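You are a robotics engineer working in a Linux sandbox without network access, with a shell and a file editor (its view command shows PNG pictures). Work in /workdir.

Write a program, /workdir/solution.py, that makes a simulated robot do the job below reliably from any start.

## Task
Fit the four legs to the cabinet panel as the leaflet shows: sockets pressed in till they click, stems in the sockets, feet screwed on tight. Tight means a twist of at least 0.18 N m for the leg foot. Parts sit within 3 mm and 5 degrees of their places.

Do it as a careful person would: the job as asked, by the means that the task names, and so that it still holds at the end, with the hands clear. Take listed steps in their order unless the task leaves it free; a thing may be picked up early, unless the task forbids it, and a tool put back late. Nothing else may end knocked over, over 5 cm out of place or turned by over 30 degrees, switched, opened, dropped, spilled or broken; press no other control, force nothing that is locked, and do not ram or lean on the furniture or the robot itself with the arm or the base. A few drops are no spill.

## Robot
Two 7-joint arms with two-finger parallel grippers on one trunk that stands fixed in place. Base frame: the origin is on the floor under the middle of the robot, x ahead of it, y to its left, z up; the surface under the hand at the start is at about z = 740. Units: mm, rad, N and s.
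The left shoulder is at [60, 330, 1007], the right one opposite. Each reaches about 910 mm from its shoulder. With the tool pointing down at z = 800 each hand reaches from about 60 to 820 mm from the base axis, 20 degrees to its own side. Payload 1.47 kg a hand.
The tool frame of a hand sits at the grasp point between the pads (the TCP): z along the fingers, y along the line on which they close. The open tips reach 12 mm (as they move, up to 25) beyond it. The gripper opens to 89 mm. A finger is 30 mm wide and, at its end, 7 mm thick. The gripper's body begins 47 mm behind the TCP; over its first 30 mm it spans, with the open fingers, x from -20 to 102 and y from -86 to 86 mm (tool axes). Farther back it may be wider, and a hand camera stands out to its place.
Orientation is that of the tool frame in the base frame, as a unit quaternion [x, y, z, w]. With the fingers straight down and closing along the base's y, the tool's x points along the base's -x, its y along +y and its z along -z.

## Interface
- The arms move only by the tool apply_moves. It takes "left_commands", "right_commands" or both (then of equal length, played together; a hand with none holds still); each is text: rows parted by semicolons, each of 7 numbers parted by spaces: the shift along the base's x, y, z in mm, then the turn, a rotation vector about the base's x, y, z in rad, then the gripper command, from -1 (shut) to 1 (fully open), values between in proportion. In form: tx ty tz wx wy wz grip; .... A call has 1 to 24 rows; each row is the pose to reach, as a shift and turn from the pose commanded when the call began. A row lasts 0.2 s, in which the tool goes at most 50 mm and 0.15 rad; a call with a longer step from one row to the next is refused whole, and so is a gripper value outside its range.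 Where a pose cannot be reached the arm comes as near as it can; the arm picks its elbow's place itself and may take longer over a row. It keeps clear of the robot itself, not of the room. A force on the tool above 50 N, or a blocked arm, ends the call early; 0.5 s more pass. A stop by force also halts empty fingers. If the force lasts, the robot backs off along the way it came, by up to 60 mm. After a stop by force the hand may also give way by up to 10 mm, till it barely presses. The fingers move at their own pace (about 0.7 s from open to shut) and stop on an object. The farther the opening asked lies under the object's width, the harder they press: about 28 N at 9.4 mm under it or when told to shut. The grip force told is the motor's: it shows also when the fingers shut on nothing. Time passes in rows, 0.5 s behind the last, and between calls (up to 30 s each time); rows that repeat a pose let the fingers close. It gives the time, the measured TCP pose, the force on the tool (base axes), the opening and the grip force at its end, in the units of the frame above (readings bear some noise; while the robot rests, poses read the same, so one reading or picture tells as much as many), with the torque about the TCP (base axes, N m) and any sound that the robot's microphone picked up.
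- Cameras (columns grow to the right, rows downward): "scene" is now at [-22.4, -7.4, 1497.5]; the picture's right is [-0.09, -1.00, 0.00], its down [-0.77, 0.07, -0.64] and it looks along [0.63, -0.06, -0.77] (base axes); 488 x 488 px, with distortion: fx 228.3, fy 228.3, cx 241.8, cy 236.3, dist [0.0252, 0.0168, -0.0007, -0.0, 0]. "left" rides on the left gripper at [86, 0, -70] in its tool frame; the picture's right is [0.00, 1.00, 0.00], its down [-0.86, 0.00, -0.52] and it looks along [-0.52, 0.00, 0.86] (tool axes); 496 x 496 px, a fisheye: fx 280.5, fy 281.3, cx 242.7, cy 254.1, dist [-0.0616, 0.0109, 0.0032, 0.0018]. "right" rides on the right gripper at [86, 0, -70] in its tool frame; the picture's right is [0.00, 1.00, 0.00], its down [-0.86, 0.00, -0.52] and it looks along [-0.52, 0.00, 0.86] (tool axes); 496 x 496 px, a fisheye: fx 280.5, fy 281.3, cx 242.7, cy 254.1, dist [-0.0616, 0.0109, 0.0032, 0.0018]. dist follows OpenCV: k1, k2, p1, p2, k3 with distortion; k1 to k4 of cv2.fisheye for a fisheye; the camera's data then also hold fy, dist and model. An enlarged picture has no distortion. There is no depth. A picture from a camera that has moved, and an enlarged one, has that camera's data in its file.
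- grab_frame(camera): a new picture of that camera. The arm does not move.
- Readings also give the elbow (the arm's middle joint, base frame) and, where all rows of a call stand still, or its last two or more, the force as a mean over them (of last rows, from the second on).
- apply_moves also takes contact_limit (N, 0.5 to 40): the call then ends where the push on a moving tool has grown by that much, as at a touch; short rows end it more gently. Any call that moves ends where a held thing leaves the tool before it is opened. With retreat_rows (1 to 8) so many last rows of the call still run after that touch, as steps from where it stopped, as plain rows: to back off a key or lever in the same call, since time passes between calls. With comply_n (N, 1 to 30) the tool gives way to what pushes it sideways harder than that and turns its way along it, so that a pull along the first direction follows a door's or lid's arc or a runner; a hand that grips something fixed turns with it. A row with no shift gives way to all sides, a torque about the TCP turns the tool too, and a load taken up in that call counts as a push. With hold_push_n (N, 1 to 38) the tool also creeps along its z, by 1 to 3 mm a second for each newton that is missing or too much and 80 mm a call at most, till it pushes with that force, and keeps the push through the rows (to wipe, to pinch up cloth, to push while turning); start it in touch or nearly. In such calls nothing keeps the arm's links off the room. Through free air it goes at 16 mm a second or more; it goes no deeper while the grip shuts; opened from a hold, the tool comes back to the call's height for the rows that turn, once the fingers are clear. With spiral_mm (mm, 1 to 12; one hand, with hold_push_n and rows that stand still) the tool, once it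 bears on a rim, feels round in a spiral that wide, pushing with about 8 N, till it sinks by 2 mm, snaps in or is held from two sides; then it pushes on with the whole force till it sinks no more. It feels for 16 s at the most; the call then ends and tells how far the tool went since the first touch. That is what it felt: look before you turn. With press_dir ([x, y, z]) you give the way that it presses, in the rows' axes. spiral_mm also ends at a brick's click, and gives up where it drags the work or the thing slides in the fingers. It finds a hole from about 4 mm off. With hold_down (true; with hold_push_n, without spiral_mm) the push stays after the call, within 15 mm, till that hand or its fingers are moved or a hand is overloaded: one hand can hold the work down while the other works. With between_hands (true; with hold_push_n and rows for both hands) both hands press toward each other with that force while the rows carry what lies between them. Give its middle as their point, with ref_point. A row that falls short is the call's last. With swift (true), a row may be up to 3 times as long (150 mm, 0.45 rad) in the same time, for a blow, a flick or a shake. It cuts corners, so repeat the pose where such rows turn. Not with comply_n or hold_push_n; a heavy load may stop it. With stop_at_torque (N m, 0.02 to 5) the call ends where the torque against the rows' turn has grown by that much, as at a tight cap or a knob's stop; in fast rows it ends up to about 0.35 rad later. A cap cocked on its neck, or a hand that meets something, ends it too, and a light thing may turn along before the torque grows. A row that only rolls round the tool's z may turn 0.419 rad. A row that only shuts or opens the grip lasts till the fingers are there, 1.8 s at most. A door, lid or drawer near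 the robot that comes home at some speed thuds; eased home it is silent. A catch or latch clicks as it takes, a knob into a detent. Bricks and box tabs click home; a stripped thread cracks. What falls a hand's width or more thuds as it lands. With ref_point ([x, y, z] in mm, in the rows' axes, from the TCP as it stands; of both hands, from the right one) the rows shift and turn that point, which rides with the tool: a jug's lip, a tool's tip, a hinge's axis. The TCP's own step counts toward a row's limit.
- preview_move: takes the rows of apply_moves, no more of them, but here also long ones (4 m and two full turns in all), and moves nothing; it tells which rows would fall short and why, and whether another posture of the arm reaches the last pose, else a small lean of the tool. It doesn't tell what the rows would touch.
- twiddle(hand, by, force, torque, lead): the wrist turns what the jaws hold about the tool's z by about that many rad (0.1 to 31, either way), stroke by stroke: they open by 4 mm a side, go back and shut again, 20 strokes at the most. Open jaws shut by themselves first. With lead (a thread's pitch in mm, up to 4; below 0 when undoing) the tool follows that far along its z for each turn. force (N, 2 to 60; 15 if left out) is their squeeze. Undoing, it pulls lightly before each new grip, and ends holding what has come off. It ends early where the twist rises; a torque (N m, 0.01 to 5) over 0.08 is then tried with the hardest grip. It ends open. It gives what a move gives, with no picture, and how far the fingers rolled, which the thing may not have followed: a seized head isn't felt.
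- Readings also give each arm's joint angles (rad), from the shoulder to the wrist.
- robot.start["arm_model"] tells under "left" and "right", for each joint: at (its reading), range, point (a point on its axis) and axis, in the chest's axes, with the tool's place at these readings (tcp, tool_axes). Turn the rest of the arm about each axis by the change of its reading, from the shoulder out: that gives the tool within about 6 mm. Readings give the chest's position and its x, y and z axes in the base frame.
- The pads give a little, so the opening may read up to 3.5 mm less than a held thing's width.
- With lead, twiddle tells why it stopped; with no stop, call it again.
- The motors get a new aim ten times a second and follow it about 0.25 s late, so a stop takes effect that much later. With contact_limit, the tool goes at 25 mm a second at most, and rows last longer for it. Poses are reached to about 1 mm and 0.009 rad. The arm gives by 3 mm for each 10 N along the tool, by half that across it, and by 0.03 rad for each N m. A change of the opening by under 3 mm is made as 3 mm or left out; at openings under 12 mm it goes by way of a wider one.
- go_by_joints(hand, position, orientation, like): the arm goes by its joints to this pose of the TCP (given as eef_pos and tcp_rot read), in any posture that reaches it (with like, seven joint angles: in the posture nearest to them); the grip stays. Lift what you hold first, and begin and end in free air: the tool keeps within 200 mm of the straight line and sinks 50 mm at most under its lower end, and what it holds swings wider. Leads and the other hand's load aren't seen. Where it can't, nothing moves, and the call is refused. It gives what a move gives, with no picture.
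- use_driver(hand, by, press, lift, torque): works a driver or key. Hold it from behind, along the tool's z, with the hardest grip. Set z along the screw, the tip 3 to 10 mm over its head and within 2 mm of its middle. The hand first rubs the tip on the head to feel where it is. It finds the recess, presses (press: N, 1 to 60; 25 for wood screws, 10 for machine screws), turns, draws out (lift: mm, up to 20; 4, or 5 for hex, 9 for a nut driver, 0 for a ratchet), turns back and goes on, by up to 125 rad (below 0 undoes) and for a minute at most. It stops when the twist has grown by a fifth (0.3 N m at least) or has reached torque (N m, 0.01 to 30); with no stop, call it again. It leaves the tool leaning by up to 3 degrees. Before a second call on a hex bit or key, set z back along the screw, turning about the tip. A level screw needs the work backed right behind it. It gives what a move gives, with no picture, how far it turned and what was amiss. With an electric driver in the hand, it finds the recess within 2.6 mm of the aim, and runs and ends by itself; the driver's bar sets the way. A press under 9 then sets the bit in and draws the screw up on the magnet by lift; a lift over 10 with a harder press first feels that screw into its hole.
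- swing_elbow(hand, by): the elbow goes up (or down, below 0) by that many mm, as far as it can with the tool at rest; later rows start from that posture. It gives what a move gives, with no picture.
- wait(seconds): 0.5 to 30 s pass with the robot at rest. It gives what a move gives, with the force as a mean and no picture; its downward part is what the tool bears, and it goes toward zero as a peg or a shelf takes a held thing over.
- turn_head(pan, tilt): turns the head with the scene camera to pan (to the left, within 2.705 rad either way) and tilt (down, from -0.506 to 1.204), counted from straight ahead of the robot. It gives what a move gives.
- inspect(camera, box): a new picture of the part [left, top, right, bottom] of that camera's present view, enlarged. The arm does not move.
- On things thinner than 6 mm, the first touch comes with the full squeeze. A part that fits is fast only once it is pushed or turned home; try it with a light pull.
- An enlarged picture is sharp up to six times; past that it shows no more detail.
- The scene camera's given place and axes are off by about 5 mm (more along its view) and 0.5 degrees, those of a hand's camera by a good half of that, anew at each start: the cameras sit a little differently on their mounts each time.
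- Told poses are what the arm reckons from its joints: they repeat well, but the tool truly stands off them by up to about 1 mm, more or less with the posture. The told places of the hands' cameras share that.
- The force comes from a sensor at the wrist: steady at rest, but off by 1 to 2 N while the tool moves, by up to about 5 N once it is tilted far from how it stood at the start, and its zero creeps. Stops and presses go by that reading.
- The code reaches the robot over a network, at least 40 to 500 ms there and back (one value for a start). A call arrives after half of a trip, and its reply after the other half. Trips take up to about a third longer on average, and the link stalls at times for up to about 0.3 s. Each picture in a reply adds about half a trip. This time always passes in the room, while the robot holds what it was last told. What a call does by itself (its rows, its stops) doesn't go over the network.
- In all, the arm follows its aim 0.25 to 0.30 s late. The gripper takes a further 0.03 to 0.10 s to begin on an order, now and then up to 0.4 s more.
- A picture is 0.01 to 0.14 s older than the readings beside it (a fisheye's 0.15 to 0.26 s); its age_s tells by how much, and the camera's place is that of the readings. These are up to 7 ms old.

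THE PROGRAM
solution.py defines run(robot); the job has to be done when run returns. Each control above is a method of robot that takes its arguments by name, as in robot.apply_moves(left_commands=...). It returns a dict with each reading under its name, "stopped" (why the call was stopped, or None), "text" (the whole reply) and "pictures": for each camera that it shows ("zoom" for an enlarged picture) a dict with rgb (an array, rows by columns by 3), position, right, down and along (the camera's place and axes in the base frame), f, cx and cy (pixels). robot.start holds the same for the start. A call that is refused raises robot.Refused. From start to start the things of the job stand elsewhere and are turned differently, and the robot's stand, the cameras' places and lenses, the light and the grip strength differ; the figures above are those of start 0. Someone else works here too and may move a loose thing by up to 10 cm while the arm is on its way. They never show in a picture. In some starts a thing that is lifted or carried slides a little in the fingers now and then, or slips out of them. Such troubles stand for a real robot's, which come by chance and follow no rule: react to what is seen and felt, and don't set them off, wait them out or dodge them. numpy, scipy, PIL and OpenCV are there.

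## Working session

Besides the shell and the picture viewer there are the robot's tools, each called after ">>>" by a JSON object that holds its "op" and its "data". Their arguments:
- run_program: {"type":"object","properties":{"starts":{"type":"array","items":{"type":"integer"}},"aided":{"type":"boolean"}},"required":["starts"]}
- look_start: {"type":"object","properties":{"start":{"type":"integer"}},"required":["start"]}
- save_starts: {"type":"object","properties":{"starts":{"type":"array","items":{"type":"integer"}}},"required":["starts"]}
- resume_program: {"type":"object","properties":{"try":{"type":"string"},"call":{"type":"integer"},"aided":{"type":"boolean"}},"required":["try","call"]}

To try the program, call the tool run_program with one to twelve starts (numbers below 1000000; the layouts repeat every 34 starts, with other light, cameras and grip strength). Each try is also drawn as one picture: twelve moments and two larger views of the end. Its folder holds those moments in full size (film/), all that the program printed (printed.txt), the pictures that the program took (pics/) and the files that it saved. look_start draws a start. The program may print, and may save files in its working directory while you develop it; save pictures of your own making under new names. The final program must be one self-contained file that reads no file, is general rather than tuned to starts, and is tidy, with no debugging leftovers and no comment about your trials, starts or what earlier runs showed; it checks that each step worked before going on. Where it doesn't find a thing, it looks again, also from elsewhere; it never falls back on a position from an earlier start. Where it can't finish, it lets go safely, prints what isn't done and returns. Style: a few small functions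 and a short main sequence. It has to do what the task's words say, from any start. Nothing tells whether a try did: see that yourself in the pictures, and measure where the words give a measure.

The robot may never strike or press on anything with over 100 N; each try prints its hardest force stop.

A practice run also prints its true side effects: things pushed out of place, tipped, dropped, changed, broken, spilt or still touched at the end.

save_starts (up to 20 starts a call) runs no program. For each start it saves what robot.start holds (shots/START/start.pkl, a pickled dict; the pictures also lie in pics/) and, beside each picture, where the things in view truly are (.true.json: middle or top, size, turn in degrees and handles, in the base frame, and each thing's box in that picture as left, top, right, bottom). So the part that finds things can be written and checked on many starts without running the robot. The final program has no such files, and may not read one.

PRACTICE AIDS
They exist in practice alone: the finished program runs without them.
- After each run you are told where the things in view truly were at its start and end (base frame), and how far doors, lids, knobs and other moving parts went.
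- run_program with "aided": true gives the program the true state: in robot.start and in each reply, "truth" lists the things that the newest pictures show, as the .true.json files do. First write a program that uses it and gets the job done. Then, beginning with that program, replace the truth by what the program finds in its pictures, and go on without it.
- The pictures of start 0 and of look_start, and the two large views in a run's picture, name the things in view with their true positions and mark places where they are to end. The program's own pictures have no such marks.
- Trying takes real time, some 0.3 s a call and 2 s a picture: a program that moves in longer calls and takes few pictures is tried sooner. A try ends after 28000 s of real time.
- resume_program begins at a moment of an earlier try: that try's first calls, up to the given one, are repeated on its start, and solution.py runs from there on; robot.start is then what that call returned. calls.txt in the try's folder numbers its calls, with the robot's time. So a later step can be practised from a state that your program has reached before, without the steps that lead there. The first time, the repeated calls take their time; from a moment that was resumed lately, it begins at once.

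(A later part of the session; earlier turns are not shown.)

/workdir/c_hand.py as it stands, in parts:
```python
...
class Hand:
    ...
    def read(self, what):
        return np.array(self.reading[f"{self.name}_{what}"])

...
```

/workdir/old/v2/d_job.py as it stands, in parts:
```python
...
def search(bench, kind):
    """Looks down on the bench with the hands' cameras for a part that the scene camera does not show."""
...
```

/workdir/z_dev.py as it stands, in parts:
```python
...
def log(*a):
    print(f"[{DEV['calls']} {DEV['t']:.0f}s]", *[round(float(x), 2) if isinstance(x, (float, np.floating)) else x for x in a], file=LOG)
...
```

```bash
cd /workdir && grep -B8 -A8 'TROUBLE a move' runs/025_start81/log.txt | cut -c1-220; grep -n '^[5-9][0-9] \|^1[0-1][0-9] ' runs/025_start81/joints.txt | sed -n 1,3p >/dev/null; echo; sed -n '/TROUBLE the grip missed the foot/,$p' runs/025_start42/log.txt | grep -v 'tighten\|hold_push\|contact_limit.: 8' | cut -c1-205 | head -120
```

```text
[38 66s] SURVEY 1 loose 12 all 12 | unknown: 
[38 66s] MOVE left socket [710.7 289.7 757.5] fit
[42 85s]    loose 2 socket [712.7 289.6 757.5] moved [ 2.  -0.1  0. ] tilt 0.0 share 0.94 score 17.1 err [-0.3 -0.4  0.5] true tilt 0
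[42 85s]    grip lean 0 slope -0 pitch 0 roll -1.1 gap 42/64 slack 70 tips at [-0. -0. 18.]
[44 90s]   . play 7 {'contact_limit': 8} l [712.5, 289.8, 781.5] ypr [-120.7   -0.5   -0. ] roll -1.06 F [-0.3, 0.0, -0.2] M [0.0, -0.05, 0.0] gap 64.0 0.0 
[46 92s]   . gripped l [712.5, 289.7, 782.0] ypr [-120.3    0.1    0.2] roll -1.08 F [-0.4, -0.1, -0.1] M [0.01, -0.05, 0.0] gap 38.5 27.8 
[47 95s]   ! play 17  l [702.5, 223.7, 830.1] ypr [-146.6    0.1   -0.1] roll -0.76 F [-0.4, -0.2, -0.2] M [0.03, -0.05, 0.0] gap 0.0 21.2 ['stopped in row 9 (left hand): the held thing left the tool']
[47 95s] TEST DROP socket [702.6 223.6 805.6] 17 17
[48 95s] TROUBLE a move of the left hand was refused: row 1 steps farther than a row can; nothing moved
[55 103s] SURVEY 3 loose 11 all 11 | unknown: [('soc', [709.0, 266.0, 757.0], 0)]
[71 128s] EXAMINE 4 socket [708.8 265.5 757.4] moved [ 2.  -0.2 -0.1] tilt 0.1 share 0.95 score 8444 err [-0.2 -0.5  0.4] true tilt 0
[71 128s] MOVE left socket [708.8 265.5 757.4] fit
[76 148s]    loose 5 socket [709.  265.4 757.4] moved [ 0.2 -0.1  0. ] tilt 0.0 share 0.99 score 18.4 err [-0.  -0.6  0.4] true tilt 0
[76 148s]    grip lean 0 slope -0 pitch 0 roll -1.0 gap 42/64 slack 72 tips at [ 0. -0. 18.]
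[78 153s]   . play 7 {'contact_limit': 8} l [709.4, 265.1, 781.3] ypr [-130.5    0.    -0.1] roll -0.95 F [-0.3, -0.2, 0.5] M [0.03, -0.03, 0.0] gap 64.0 0.1 
[80 155s]   . gripped l [709.4, 265.3, 781.4] ypr [-131.    -0.4    0.2] roll -0.94 F [0.2, 0.0, 0.1] M [-0.01, 0.04, 0.0] gap 38.5 28.0 
[83 161s]    held 6 socket [688.1 140.1 838. ] moved [ 0.2 -0.6  0.7] tilt 0.7 share 1.00 score 16.1 err [ 0.1  0.1 -0. ] true tilt 1

[483 1089s] TROUBLE the grip missed the foot
[490 1098s] SURVEY 57 loose 2 all 11 | unknown: [('foo', [555.0, -360.0, 755.0], 0)]
[506 1130s] EXAMINE 58 foot [ 555.1 -360.1  771.9] moved [-1.   0.1 16.9] tilt 179.0 share 0.95 score 3682 err [ 0.1 -0.1 16.9] true tilt 0
[506 1130s] MOVE right foot [ 781.7 -259.9  755. ] relay
[509 1151s]    loose 59 foot [ 780.8 -260.6  755. ] moved [-0.9 -0.7 -0. ] tilt 0.0 share 0.99 score 12.4 err [-0.2 -0.6 -0. ] true tilt 0
[509 1151s]    grip lean 6 slope -0 pitch 6 roll -0.1 gap 52/74 slack 29 tips at [ 1.3  0.3 12.1]
[513 1161s]   . gripped r [779.1, -261.4, 774.0] ypr [-168.3    6.3    0.1] roll -0.09 F [0.9, -0.1, 0.2] M [-0.04, 0.13, 0.02] gap 51.6 27.8 
[516 1167s]    held 60 foot [ 616.1 -250.7  810.2] moved [ 0.3 -0.7  0.4] tilt 0.2 share 0.90 score 9.5 err [0.1 0.3 0.2] true tilt 0
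[517 1174s]   . play 24 {'contact_limit': 2.5} r [614.1, -250.5, 780.2] ypr [-165.3    6.2    0.1] roll -0.08 F [0.2, 0.0, -0.3] M [-0.03, 0.02, 0.02] gap 51.6 27.9 
[518 1176s]   . play 17 {'contact_limit': 2.5} r [614.9, -250.2, 774.1] ypr [-165.3    6.2    0.1] roll -0.08 F [0.3, -0.3, -0.1] M [0.01, 0.03, 0.02] gap 51.6 27.3 ['stopped in row 6 (right hand): the for
[518 1176s]    lowered to 0.47
[520 1179s] MOVE right foot [ 616.8 -250.   755. ] fit
[523 1184s]    loose 61 foot [ 616.5 -250.5  755. ] moved [-0.3 -0.5 -0. ] tilt 0.0 share 0.99 score 11.3 err [-0.5 -0.5 -0. ] true tilt 0
[523 1184s]    grip lean 0 slope 0 pitch 0 roll -0.4 gap 52/74 slack 162 tips at [-0.  0.  6.]
[527 1193s]   . gripped r [616.2, -250.1, 768.0] ypr [-148.6    0.2   -0.6] roll -0.35 F [0.8, 0.0, 0.0] M [-0.05, 0.09, 0.01] gap 50.8 28.0 
[528 1197s] TEST DROP foot [ 579.9 -175.6  859. ] 12 23
[530 1200s] TROUBLE test drop
[536 1206s] SURVEY 62 loose 2 all 11 | unknown: [('foo', [555.0, -360.0, 755.0], 0), ('foo', [618.0, -242.0, 755.0], 180)]
[552 1238s] EXAMINE 63 foot [ 617.7 -242.   754.4] moved [-0.2 -0.2 -0.6] tilt 179.2 share 0.95 score 3970 err [-0.3 -0.  -0.6] true tilt 180
[552 1238s] MOVE right foot [461.  -38.4 755. ] relay
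[555 1264s]    loose 64 foot [460.5 -37.7 755. ] moved [-0.5  0.6  0. ] tilt 0.0 share 0.95 score 11.1 err [-0.5  0.3  0. ] true tilt 0
[555 1264s]    grip lean 0 slope 0 pitch 0 roll 0.4 gap 52/74 slack 228 tips at [ 0.  0. 20.]
[559 1275s]   . gripped r [460.8, -37.8, 782.1] ypr [-166.2   -0.     0.1] roll 0.50 F [0.5, -0.4, 0.3] M [0.02, 0.07, 0.0] gap 51.9 28.0 
[562 1282s]    held 65 foot [614.7 -11.  840.5] moved [ 0.8 -0.7  0.5] tilt 0.4 share 0.95 score 11.3 err [-0.3 -0.   0.5] true tilt 0
[563 1288s]   . play 24 {'contact_limit': 2.5} r [614.3, -10.8, 818.1] ypr [179.9   0.2  -0. ] roll 0.60 F [0.3, -0.1, 0.0] M [-0.03, 0.03, 0.0] gap 51.9 28.0 
[564 1290s]   . play 17 {'contact_limit': 2.5} r [614.8, -10.2, 812.1] ypr [179.9   0.2  -0. ] roll 0.60 F [0.8, -0.4, 0.2] M [0.05, 0.1, 0.01] gap 51.9 28.0 ['stopped in row 6 (right hand): the force on t
[564 1290s]    lowered to 0.37
[566 1294s] MOVE right foot [615.4 -10.7 785. ] fit
[569 1298s]    loose 66 foot [614.4 -11.1 785. ] moved [-1.  -0.4  0. ] tilt 0.0 share 0.96 score 11.7 err [-0.6 -0.1  0. ] true tilt 0
[569 1298s]    grip lean 0 slope 0 pitch 0 roll 0.5 gap 52/74 slack 84 tips at [0. 0. 6.]
[573 1308s]   . gripped r [614.2, -10.5, 798.6] ypr [178.5   0.1  -0.1] roll 0.62 F [0.6, -0.3, 0.3] M [0.01, 0.06, 0.01] gap 51.6 28.4 
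[576 1314s]    held 67 foot [540.3 -90.1 940.4] moved [-0.1  0.3  0.6] tilt 0.6 share 0.98 score 10.2 err [-0.7 -0.1  0.4] true tilt 1
[576 1314s]    seat 68 stem [539.1 -90.  825. ] moved [-0.7  0.1  0. ] tilt 0.0 share 1.00 score 0.0 err [-0.9 -0.   0. ] true tilt 0
[579 1319s]   . lined up r [538.2, -90.1, 907.1] ypr [-153.1    0.3    0.2] roll 0.06 F [0.3, 0.1, -0.1] M [-0.05, 0.03, 0.01] gap 50.8 26.8 
[580 1323s]    started 12.71
[610 1402s]    proud 3.31
[614 1407s]    home? 69 foot [539.9 -90.1 876.1] moved [ 0.9 -0.   1.1] tilt 0.0 share 0.99 score 13.3 err [-0.1 -0.1  1.1] true tilt 0
[614 1407s] MOVE right foot [ 617.7 -242.   754.4] relay
[619 1420s]    loose 70 foot [ 617.4 -242.1  754.4] moved [-0.3 -0.1  0. ] tilt 179.2 share 0.97 score 16.3 err [-0.6 -0.1 -0.6] true tilt 180
[619 1420s]    grip lean 39 slope 1 pitch 141 roll 0.7 gap 36/58 slack 19 tips at [-0.4 -2.5  7.1]
[620 1424s]   ! play 8  r [654.0, -267.3, 855.3] ypr [144.9 -36.2  -1.4] roll 0.70 F [0.7, 0.3, -1.0] M [-0.04, 0.13, 0.07] gap 58.0 0.0 ['right hand out of reach, approached as far as the arm can: row 6 (
[620 1424s] TROUBLE the right hand fell short of its aim
[627 1433s] SURVEY 71 loose 1 all 11 | unknown: [('foo', [555.0, -360.0, 755.0], 0), ('foo', [618.0, -242.0, 755.0], 180)]
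[643 1466s] EXAMINE 72 foot [ 617.9 -242.   754.5] moved [-0.  -0.2 -0.5] tilt 179.0 share 0.95 score 3943 err [-0.1 -0.  -0.5] true tilt 180
[643 1466s] MOVE right foot [ 617.9 -242.   754.5] relay
[647 1489s]    loose 73 foot [ 617.1 -242.   754.5] moved [-0.7  0.1  0. ] tilt 179.0 share 0.97 score 15.4 err [-0.9  0.  -0.5] true tilt 180
[647 1489s]    grip lean 38 slope 1 pitch 141 roll 1.1 gap 36/58 slack 89 tips at [ 0.8 -2.4  7.1]
[651 1499s]   . gripped r [623.8, -253.3, 781.7] ypr [113.3 -38.1   1.5] roll 0.77 F [0.7, 0.9, 2.1] M [-0.11, 0.19, 0.13] gap 36.5 27.7 
[652 1503s] TEST DROP foot [ 620.3 -295.9  804.8] 11 30
[654 1506s] TROUBLE test drop
[661 1514s] SURVEY 74 loose 1 all 11 | unknown: [('foo', [555.0, -360.0, 755.0], 0), ('foo', [619.0, -282.0, 755.0], 180)]
[677 1546s] EXAMINE 75 foot [ 618.1 -282.5  754.3] moved [-0.7 -0.3 -0.7] tilt 179.1 share 0.95 score 4076 err [-0.9 -0.5 -0.7] true tilt 180
[677 1546s] MOVE right foot [ 618.1 -282.5  754.3] relay
[680 1568s]    loose 76 foot [ 617.9 -282.3  754.3] moved [-0.2  0.2  0. ] tilt 179.1 share 0.99 score 17.6 err [-1.1 -0.3 -0.7] true tilt 180
[680 1568s]    grip lean 38 slope -0 pitch 141 roll 0.8 gap 36/58 slack 36 tips at [-1.4 -2.1  7.1]
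[684 1578s]   . gripped r [625.9, -291.0, 781.5] ypr [135.8 -37.8   0.2] roll 0.55 F [1.2, 0.4, -0.5] M [-0.05, 0.16, 0.12] gap 34.8 28.1 
[685 1583s]   ! play 24  r [649.9, -269.6, 813.2] ypr [-140.3   21.9  -52.2] roll -1.13 F [1.1, 1.3, -1.0] M [-0.03, 0.12, 0.2] gap 0.0 18.2 ['stopped in row 21 (right hand): the held thing left the tool']
[685 1583s] TROUBLE the right hand was stopped: stopped in row 21 (right hand): the held thing left the tool; the commanded pose is now the measured one
[692 1592s] SURVEY 77 loose 1 all 11 | unknown: [('foo', [555.0, -360.0, 755.0], 0), ('foo', [636.0, -204.0, 755.0], 180)]
[708 1623s] EXAMINE 78 foot [ 635.7 -204.5  754.7] moved [ 0.2 -0.6 -0.3] tilt 177.7 share 0.92 score 3522 err [-0.3 -0.5 -0.3] true tilt 180
[708 1623s] MOVE right foot [ 635.7 -204.5  754.7] relay
[713 1650s]    loose 79 foot [ 635.2 -204.2  754.7] moved [-0.5  0.4 -0. ] tilt 177.7 share 0.97 score 13.0 err [-0.8 -0.2 -0.3] true tilt 180
[713 1650s]    grip lean 34 slope -1 pitch 148 roll 0.8 gap 36/58 slack 27 tips at [ 1.3 -1.7  7.4]
[717 1662s]   . gripped r [643.9, -211.6, 781.7] ypr [140.4 -34.4  -0.8] roll 0.76 F [1.0, 0.3, -0.6] M [-0.06, 0.14, 0.09] gap 36.8 28.0 
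[718 1664s]   ! play 24  r [644.7, -211.9, 841.7] ypr [142.6 -34.8  -2.8] roll 0.76 F [1.0, 0.1, -0.4] M [-0.03, 0.13, 0.09] gap 0.0 21.4 ['stopped in row 6 (right hand): the held thing left the tool']
[718 1664s] TROUBLE the right hand was stopped: stopped in row 6 (right hand): the held thing left the tool; the commanded pose is now the measured one
[725 1674s] SURVEY 80 loose 1 all 11 | unknown: [('foo', [555.0, -360.0, 755.0], 0), ('foo', [634.0, -193.0, 755.0], 180)]
[741 1706s] EXAMINE 81 foot [ 634.5 -193.1  754.2] moved [ 0.3 -0.3 -0.8] tilt 178.1 share 0.89 score 3306 err [ 0.5 -0.1 -0.8] true tilt 180
[741 1706s] MOVE right foot [ 634.5 -193.1  754.2] relay
[746 1731s]    loose 82 foot [ 634.  -192.6  754.2] moved [-0.5  0.5  0. ] tilt 178.1 share 0.85 score 11.3 err [ 0.   0.4 -0.8] true tilt 180
[746 1731s]    grip lean 39 slope 2 pitch 141 roll 1.4 gap 36/58 slack 104 tips at [ 2.4 -0.6  7.1]
[750 1741s]   . gripped r [637.8, -204.5, 781.1] ypr [101.3 -38.6   2.4] roll 1.01 F [1.2, 0.6, -0.7] M [-0.05, 0.13, 0.14] gap 36.5 27.4 
[754 1752s]    held 83 foot [ 654.3 -230.1  819.5] moved [-1.1 -0.1  0.5] tilt 74.5 share 0.87 score 9.9 err [-0.7  0.9 -0.5] true tilt 74
[754 1752s]   ! slid? 84 foot [ 654.3 -230.6  820.4] moved [-1.1 -0.6  1.3] tilt 73.8 share 0.97 score 12.4 err [-0.7  0.4  0.4] true tilt 74
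[755 1765s]   . play 24 {'contact_limit': 2.5} r [662.6, -258.5, 776.0] ypr [-74.9  66.9   0.4] roll -2.08 F [0.9, 1.5, -1.2] M [-0.02, 0.07, 0.19] gap 36.5 27.2 
[756 1767s]   . play 17 {'contact_limit': 2.5} r [662.6, -258.1, 767.2] ypr [-74.9  66.9   0.4] roll -2.09 F [0.9, 1.9, -0.5] M [0.04, 0.08, 0.2] gap 36.5 27.8 ['stopped in row 7 (right hand): the force on
[756 1767s]    lowered to -0.33
[775 1800s] EXAMINE 85 foot [ 653.8 -233.1  762.4] moved [-0.4 -2.8 -1.3] tilt 69.4 share 0.98 score 2567 err [-0.2 -0.1  0.4] true tilt 69
[775 1800s] MOVE right foot [ 653.8 -233.1  762.4] relay
[780 1820s]    loose 86 foot [ 653.9 -232.8  762.4] moved [0.1 0.3 0. ] tilt 69.4 share 0.99 score 11.5 err [-0.1  0.2  0.4] true tilt 69
[780 1820s]    grip lean 5 slope -0 pitch 64 roll -1.6 gap 52/74 slack 124 tips at [16.  -2.8 16.2]
[784 1829s]   . gripped r [652.2, -223.8, 770.1] ypr [-77.5  -5.4  -0.4] roll -1.51 F [0.0, -0.7, 0.3] M [0.07, -0.03, 0.01] gap 50.8 27.9 
[788 1842s]    held 87 foot [556.2   8.3 840.3] moved [ 1.9 -0.9  0.7] tilt 0.5 share 0.37 score 1.6 err [-0.8  2.3  2.3] true tilt 0
[788 1842s]   ! slid? 88 foot [558.8   3.3 839.3] moved [ 4.6 -5.9 -0.4] tilt 29.0 share 0.89 score 9.0 err [ 1.8 -2.7  1.3] true tilt 0
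[791 1852s]    held 89 foot [614.7  10.4 839.9] moved [-0.4  0.4 -0.2] tilt 2.1 share 0.91 score 9.4 err [ 0.7 -2.6 -1.1] true tilt 29
[792 1858s]   . play 24 {'contact_limit': 2.5} r [613.5, 14.4, 808.7] ypr [120.   35.   -0.1] roll 1.94 F [-0.1, -0.9, -0.2] M [0.08, -0.03, 0.07] gap 50.8 27.9 
[793 1860s]   . play 17 {'contact_limit': 2.5} r [613.5, 14.5, 806.8] ypr [120.   35.1   0. ] roll 1.94 F [-0.3, -0.8, 0.3] M [0.06, -0.07, 0.08] gap 50.8 28.0 ['stopped in row 4 (right hand): the force on
[793 1860s]    lowered to 5.32
[794 1861s]   . play 24 {'contact_limit': 2.5} r [613.5, 14.6, 806.8] ypr [120.   34.9  -0. ] roll 1.94 F [-0.4, -0.7, 0.2] M [0.04, -0.09, 0.1] gap 50.8 28.1 ['stopped in row 2 (right hand): the force on 
[794 1861s]    lowered to 5.29
[795 1862s]   . play 24 {'contact_limit': 2.5} r [613.6, 14.7, 806.8] ypr [120.   34.9  -0. ] roll 1.94 F [-0.2, -0.5, 0.3] M [0.03, -0.07, 0.08] gap 50.8 28.0 ['stopped in row 3 (right hand): the force on
[795 1862s]    lowered to 5.29
[796 1864s]   . play 24 {'contact_limit': 2.5} r [613.7, 14.9, 806.8] ypr [120.   34.9  -0. ] roll 1.94 F [-0.4, -0.7, 0.3] M [0.05, -0.09, 0.09] gap 50.8 27.8 ['stopped in row 2 (right hand): the force on
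[796 1864s]    lowered to 5.29
[798 1868s] MOVE left foot [614.9  11.2 785. ] fit
[804 1882s]    loose 90 foot [613.6  21.  785. ] moved [-1.3  9.8  0. ] tilt 0.0 share 0.23 score 0.6 err [ 4.6 -5.   0. ] true tilt 0
[804 1882s] TROUBLE the foot is not as it was
[809 1888s] SURVEY 91 loose 1 all 11 | unknown: [('foo', [555.0, -360.0, 755.0], 0), ('foo', [609.0, 26.0, 785.0], 0)]
[825 1919s] EXAMINE 92 foot [609.1  25.3 785.2] moved [0.  0.1 0.2] tilt 0.8 share 0.93 score 5751 err [ 0.1 -0.7  0.2] true tilt 0
[825 1919s] MOVE left foot [609.1  25.3 785.2] fit
[830 1936s]    loose 93 foot [608.7  25.  785.2] moved [-0.3 -0.3 -0. ] tilt 0.0 share 0.98 score 11.5 err [-0.3 -1.   0.2] true tilt 0
[830 1936s]    grip lean 0 slope 0 pitch -0 roll -0.2 gap 52/74 slack 96 tips at [-0. -0.  6.]
[834 1946s]   . gripped l [609.1, 25.4, 798.8] ypr [162.8   0.2   0.1] roll -0.21 F [0.7, 0.5, 0.0] M [-0.08, 0.11, 0.03] gap 51.3 27.8 
[837 1953s]    held 94 foot [689.  190.6 939.8] moved [ 0.3 -0.1  0.1] tilt 0.5 share 0.98 score 10.4 err [ 0.  -0.4  0.8] true tilt 0
[837 1953s]    seat 95 stem [689.2 189.7 825. ] moved [-0.6 -0.3 -0. ] tilt 0.0 share 0.98 score 0.0 err [-0.8 -0.3 -0. ] true tilt 0
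[840 1958s]   . lined up l [689.6, 190.1, 906.7] ypr [167.1   0.2  -0.3] roll 0.02 F [1.0, 0.3, -0.3] M [-0.05, 0.13, 0.03] gap 50.8 27.5 
[841 1961s]    started 15.57
[842 1978s] TROUBLE the foot did not go in
[845 1984s]    held 96 foot [611.  108.8 834.8] moved [-0.5 -0.2 -0.1] tilt 0.5 share 0.48 score 2.7 err [-4.  -4.2 12.8] true tilt 84
[845 1984s]   ! slid? 97 foot [588.5 108.9 839.8] moved [-22.9  -0.1   4.9] tilt 5.4 share 0.71 score 6.6 err [-26.5  -4.1  17.8] true tilt 84
[848 1991s]    held 98 foot [615.9  90.1 840.4] moved [ 0.1 -0.3 -0.1] tilt 1.8 share 0.42 score 2.3 err [-28.1   4.1  15.4] true tilt 87
[848 1991s]   ! slid? 99 foot [637.5  83.7 807.4] moved [ 21.7  -6.7 -33.1] tilt 7.6 share 0.68 score 5.8 err [ -6.5  -2.3 -17.6] true tilt 87
[851 1998s]    held 100 foot [614.   90.4 840.1] moved [-0.6  0.2 -0.4] tilt 1.8 share 0.57 score 4.7 err [ -9.   -1.6 -16.9] true tilt 82
[851 1998s]   ! slid? 101 foot [598.1  96.9 826.8] moved [-16.5   6.7 -13.6] tilt 10.4 share 0.74 score 7.3 err [-24.9   4.9 -30.2] true tilt 82
[852 2008s]   . play 24 {'contact_limit': 2.5} l [619.8, 88.6, 835.7] ypr [164.7  -2.7  -0.2] roll -0.14 F [0.9, 0.2, -0.9] M [-0.04, 0.15, 0.03] gap 50.5 26.4 
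[853 2011s]   . play 17 {'contact_limit': 2.5} l [619.5, 89.0, 822.1] ypr [165.   -2.6  -0.5] roll -0.15 F [1.4, 0.2, 0.6] M [-0.06, 0.12, 0.03] gap 50.5 26.4 ['stopped in row 9 (left hand): the force on t
[853 2011s]    lowered to -22.75
[860 2019s] SURVEY 102 loose 1 all 11 | unknown: [('ste', [680.0, 114.0, 790.0], 85), ('foo', [555.0, -360.0, 755.0], 0), ('foo', [623.0, 91.0, 795.0], 85)]
[876 2051s] EXAMINE 103 foot [622.6  91.1 794.9] moved [ 2.1  0.3 -1.3] tilt 85.4 share 0.90 score 3980 err [-0.4  0.1 -0.1] true tilt 85
[876 2051s] MOVE left foot [622.6  91.1 794.9] relay
```

```bash
cd /workdir && sed -n '/lined up l \[689.6, 190.1, 906.7/,+7p' runs/025_start42/log.txt | cut -c1-420; python3 - <<'EOF'
import glob,re,numpy as np
R={}
for f in sorted(glob.glob('runs/02[0-5]*/log.txt')):
    L=open(f).read().split('\n'); kind=None
    for i,l in enumerate(L):
        m=re.search(r'MOVE \w+ (\w+)',l)
        if m: kind=m[1]
        m=re.search(r'started (\S+)',l)
        if m: R.setdefault(kind,[]).append((float(m[1]),f[5:-8],i,'spiral' in L[i+1]))
for k,v in R.items():
    z=np.array([a[0] for a in v]); print(k,len(v),np.percentile(z,[0,2,10,50,90,98,100]).round(1),[a[:3] for a in v if a[3]])
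EOF
grep -B8 -A12 'TROUBLE the foot did not go home' runs/025_start51/log.txt | cut -c1-200 | grep -v hold_push
```

```text
[840 1958s]   . lined up l [689.6, 190.1, 906.7] ypr [167.1   0.2  -0.3] roll 0.02 F [1.0, 0.3, -0.3] M [-0.05, 0.13, 0.03] gap 50.8 27.5 
[841 1961s]   . play 13 {'hold_push_n': 5, 'comply_n': 1.5} l [689.9, 190.2, 904.0] ypr [167.3   0.1  -0. ] roll 0.02 F [0.7, 0.4, 4.4] M [-0.05, 0.08, 0.03] gap 50.8 27.6 
[841 1961s]    started 15.57
[842 1978s]   . play 5 {'hold_push_n': 7, 'spiral_mm': 3} l [691.1, 189.1, 904.0] ypr [167.    0.1  -0.2] roll 0.02 F [0.4, 1.9, 5.4] M [0.11, 0.13, 0.04] gap 50.8 27.4 ['the left tool went since the first touch: [1.2, -0.9, -0.1]']
[842 1978s] TROUBLE the foot did not go in
[845 1984s]    held 96 foot [611.  108.8 834.8] moved [-0.5 -0.2 -0.1] tilt 0.5 share 0.48 score 2.7 err [-4.  -4.2 12.8] true tilt 84
[845 1984s]   ! slid? 97 foot [588.5 108.9 839.8] moved [-22.9  -0.1   4.9] tilt 5.4 share 0.71 score 6.6 err [-26.5  -4.1  17.8] true tilt 84
[848 1991s]    held 98 foot [615.9  90.1 840.4] moved [ 0.1 -0.3 -0.1] tilt 1.8 share 0.42 score 2.3 err [-28.1   4.1  15.4] true tilt 87
socket 201 [4.3 4.8 5.  5.7 7.  7.3 7.5] []
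stem 174 [-0.4 -0.1  0.2  0.5  0.9  7.7 22.4] [(22.4, '025_start81', 183)]
foot 143 [ 1.3 12.2 12.4 12.7 13.2 13.5 15.6] [(15.57, '025_start42', 364)]
[515 993s]   . tighten l [540.1, 240.9, 889.5] ypr [-66.7   0.4   0.4] roll -2.17 F [0.5, 0.4, -0.2] M [-0.05, 0.05, 0.0] gap 51.2 27.8 
[516 993s]   . tighten l [540.1, 241.0, 889.5] ypr [-68.4   0.3   0.5] roll -2.14 F [0.5, 0.5, -0.1] M [-0.11, 0.0, 0.13] gap 51.2 27.3 
[517 994s]   . tighten l [540.1, 241.0, 889.5] ypr [-70.2   0.3   0.5] roll -2.10 F [0.3, 0.4, -0.2] M [-0.08, 0.0, 0.19] gap 51.2 28.0 
[518 995s]   . tighten l [540.1, 241.0, 889.4] ypr [-72.5   0.3   0.5] roll -2.07 F [0.5, 0.4, -0.2] M [-0.1, 0.04, 0.21] gap 51.2 27.9 
[519 996s]   . tighten l [540.1, 241.0, 889.4] ypr [-74.2   0.3   0.5] roll -2.04 F [0.4, 0.3, -0.3] M [-0.09, 0.03, 0.24] gap 51.2 28.2 
[520 997s]   . tighten l [540.1, 241.1, 889.4] ypr [-76.4   0.3   0.5] roll -2.00 F [0.4, 0.1, -0.3] M [-0.08, 0.04, 0.27] gap 51.2 27.7 
[520 997s]    proud 1.38
[524 1001s]    home? 59 foot [539.8 239.9 877.2] moved [0.3 0.2 2.2] tilt 0.0 share 0.33 score 1.5 err [-0.2 -0.1  2.2] true tilt 0
[524 1001s] TROUBLE the foot did not go home
[529 1007s] SURVEY 60 loose 2 all 11 | unknown: [('foo', [540.0, 240.0, 875.0], 0)]
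[545 1030s] EXAMINE 61 foot [540.2 239.9 876.3] moved [ 0.2 -0.1  1.3] tilt 0.2 share 0.95 score 5019 err [ 0.2 -0.1  1.3] true tilt 0
[545 1030s] MOVE left foot [540.2 239.9 876.3] fit
[548 1044s]    loose 62 foot [540.7 239.6 876.3] moved [ 0.5 -0.3 -0. ] tilt 0.0 share 1.00 score 10.4 err [ 0.7 -0.4  1.3] true tilt 0
[548 1044s]    grip lean 0 slope 0 pitch 0 roll 0.0 gap 52/74 slack 216 tips at [-0. -0.  6.]
[550 1048s]   . play 7 {'contact_limit': 8} l [541.3, 239.7, 889.7] ypr [167.6  -0.3   0. ] roll 0.02 F [0.4, 0.2, -0.2] M [-0.04, 0.03, 0.0] gap 73.6 0.1 
[552 1051s]   . gripped l [540.8, 239.6, 888.9] ypr [167.1   0.3  -0.2] roll 0.02 F [0.5, 0.1, 0.1] M [-0.04, 0.05, 0.0] gap 50.8 27.5 
[553 1054s]    started 1.32
[555 1056s]   . tighten l [540.9, 239.7, 888.8] ypr [164.4   0.3  -0. ] roll 0.07 F [0.6, 0.2, 0.1] M [-0.07, 0.04, -0.01] gap 50.8 27.7 
[556 1057s]   . tighten l [540.9, 239.8, 888.8] ypr [162.2   0.3  -0.1] roll 0.11 F [0.4, 0.2, 0.2] M [-0.05, 0.04, 0.0] gap 50.8 27.3 
```

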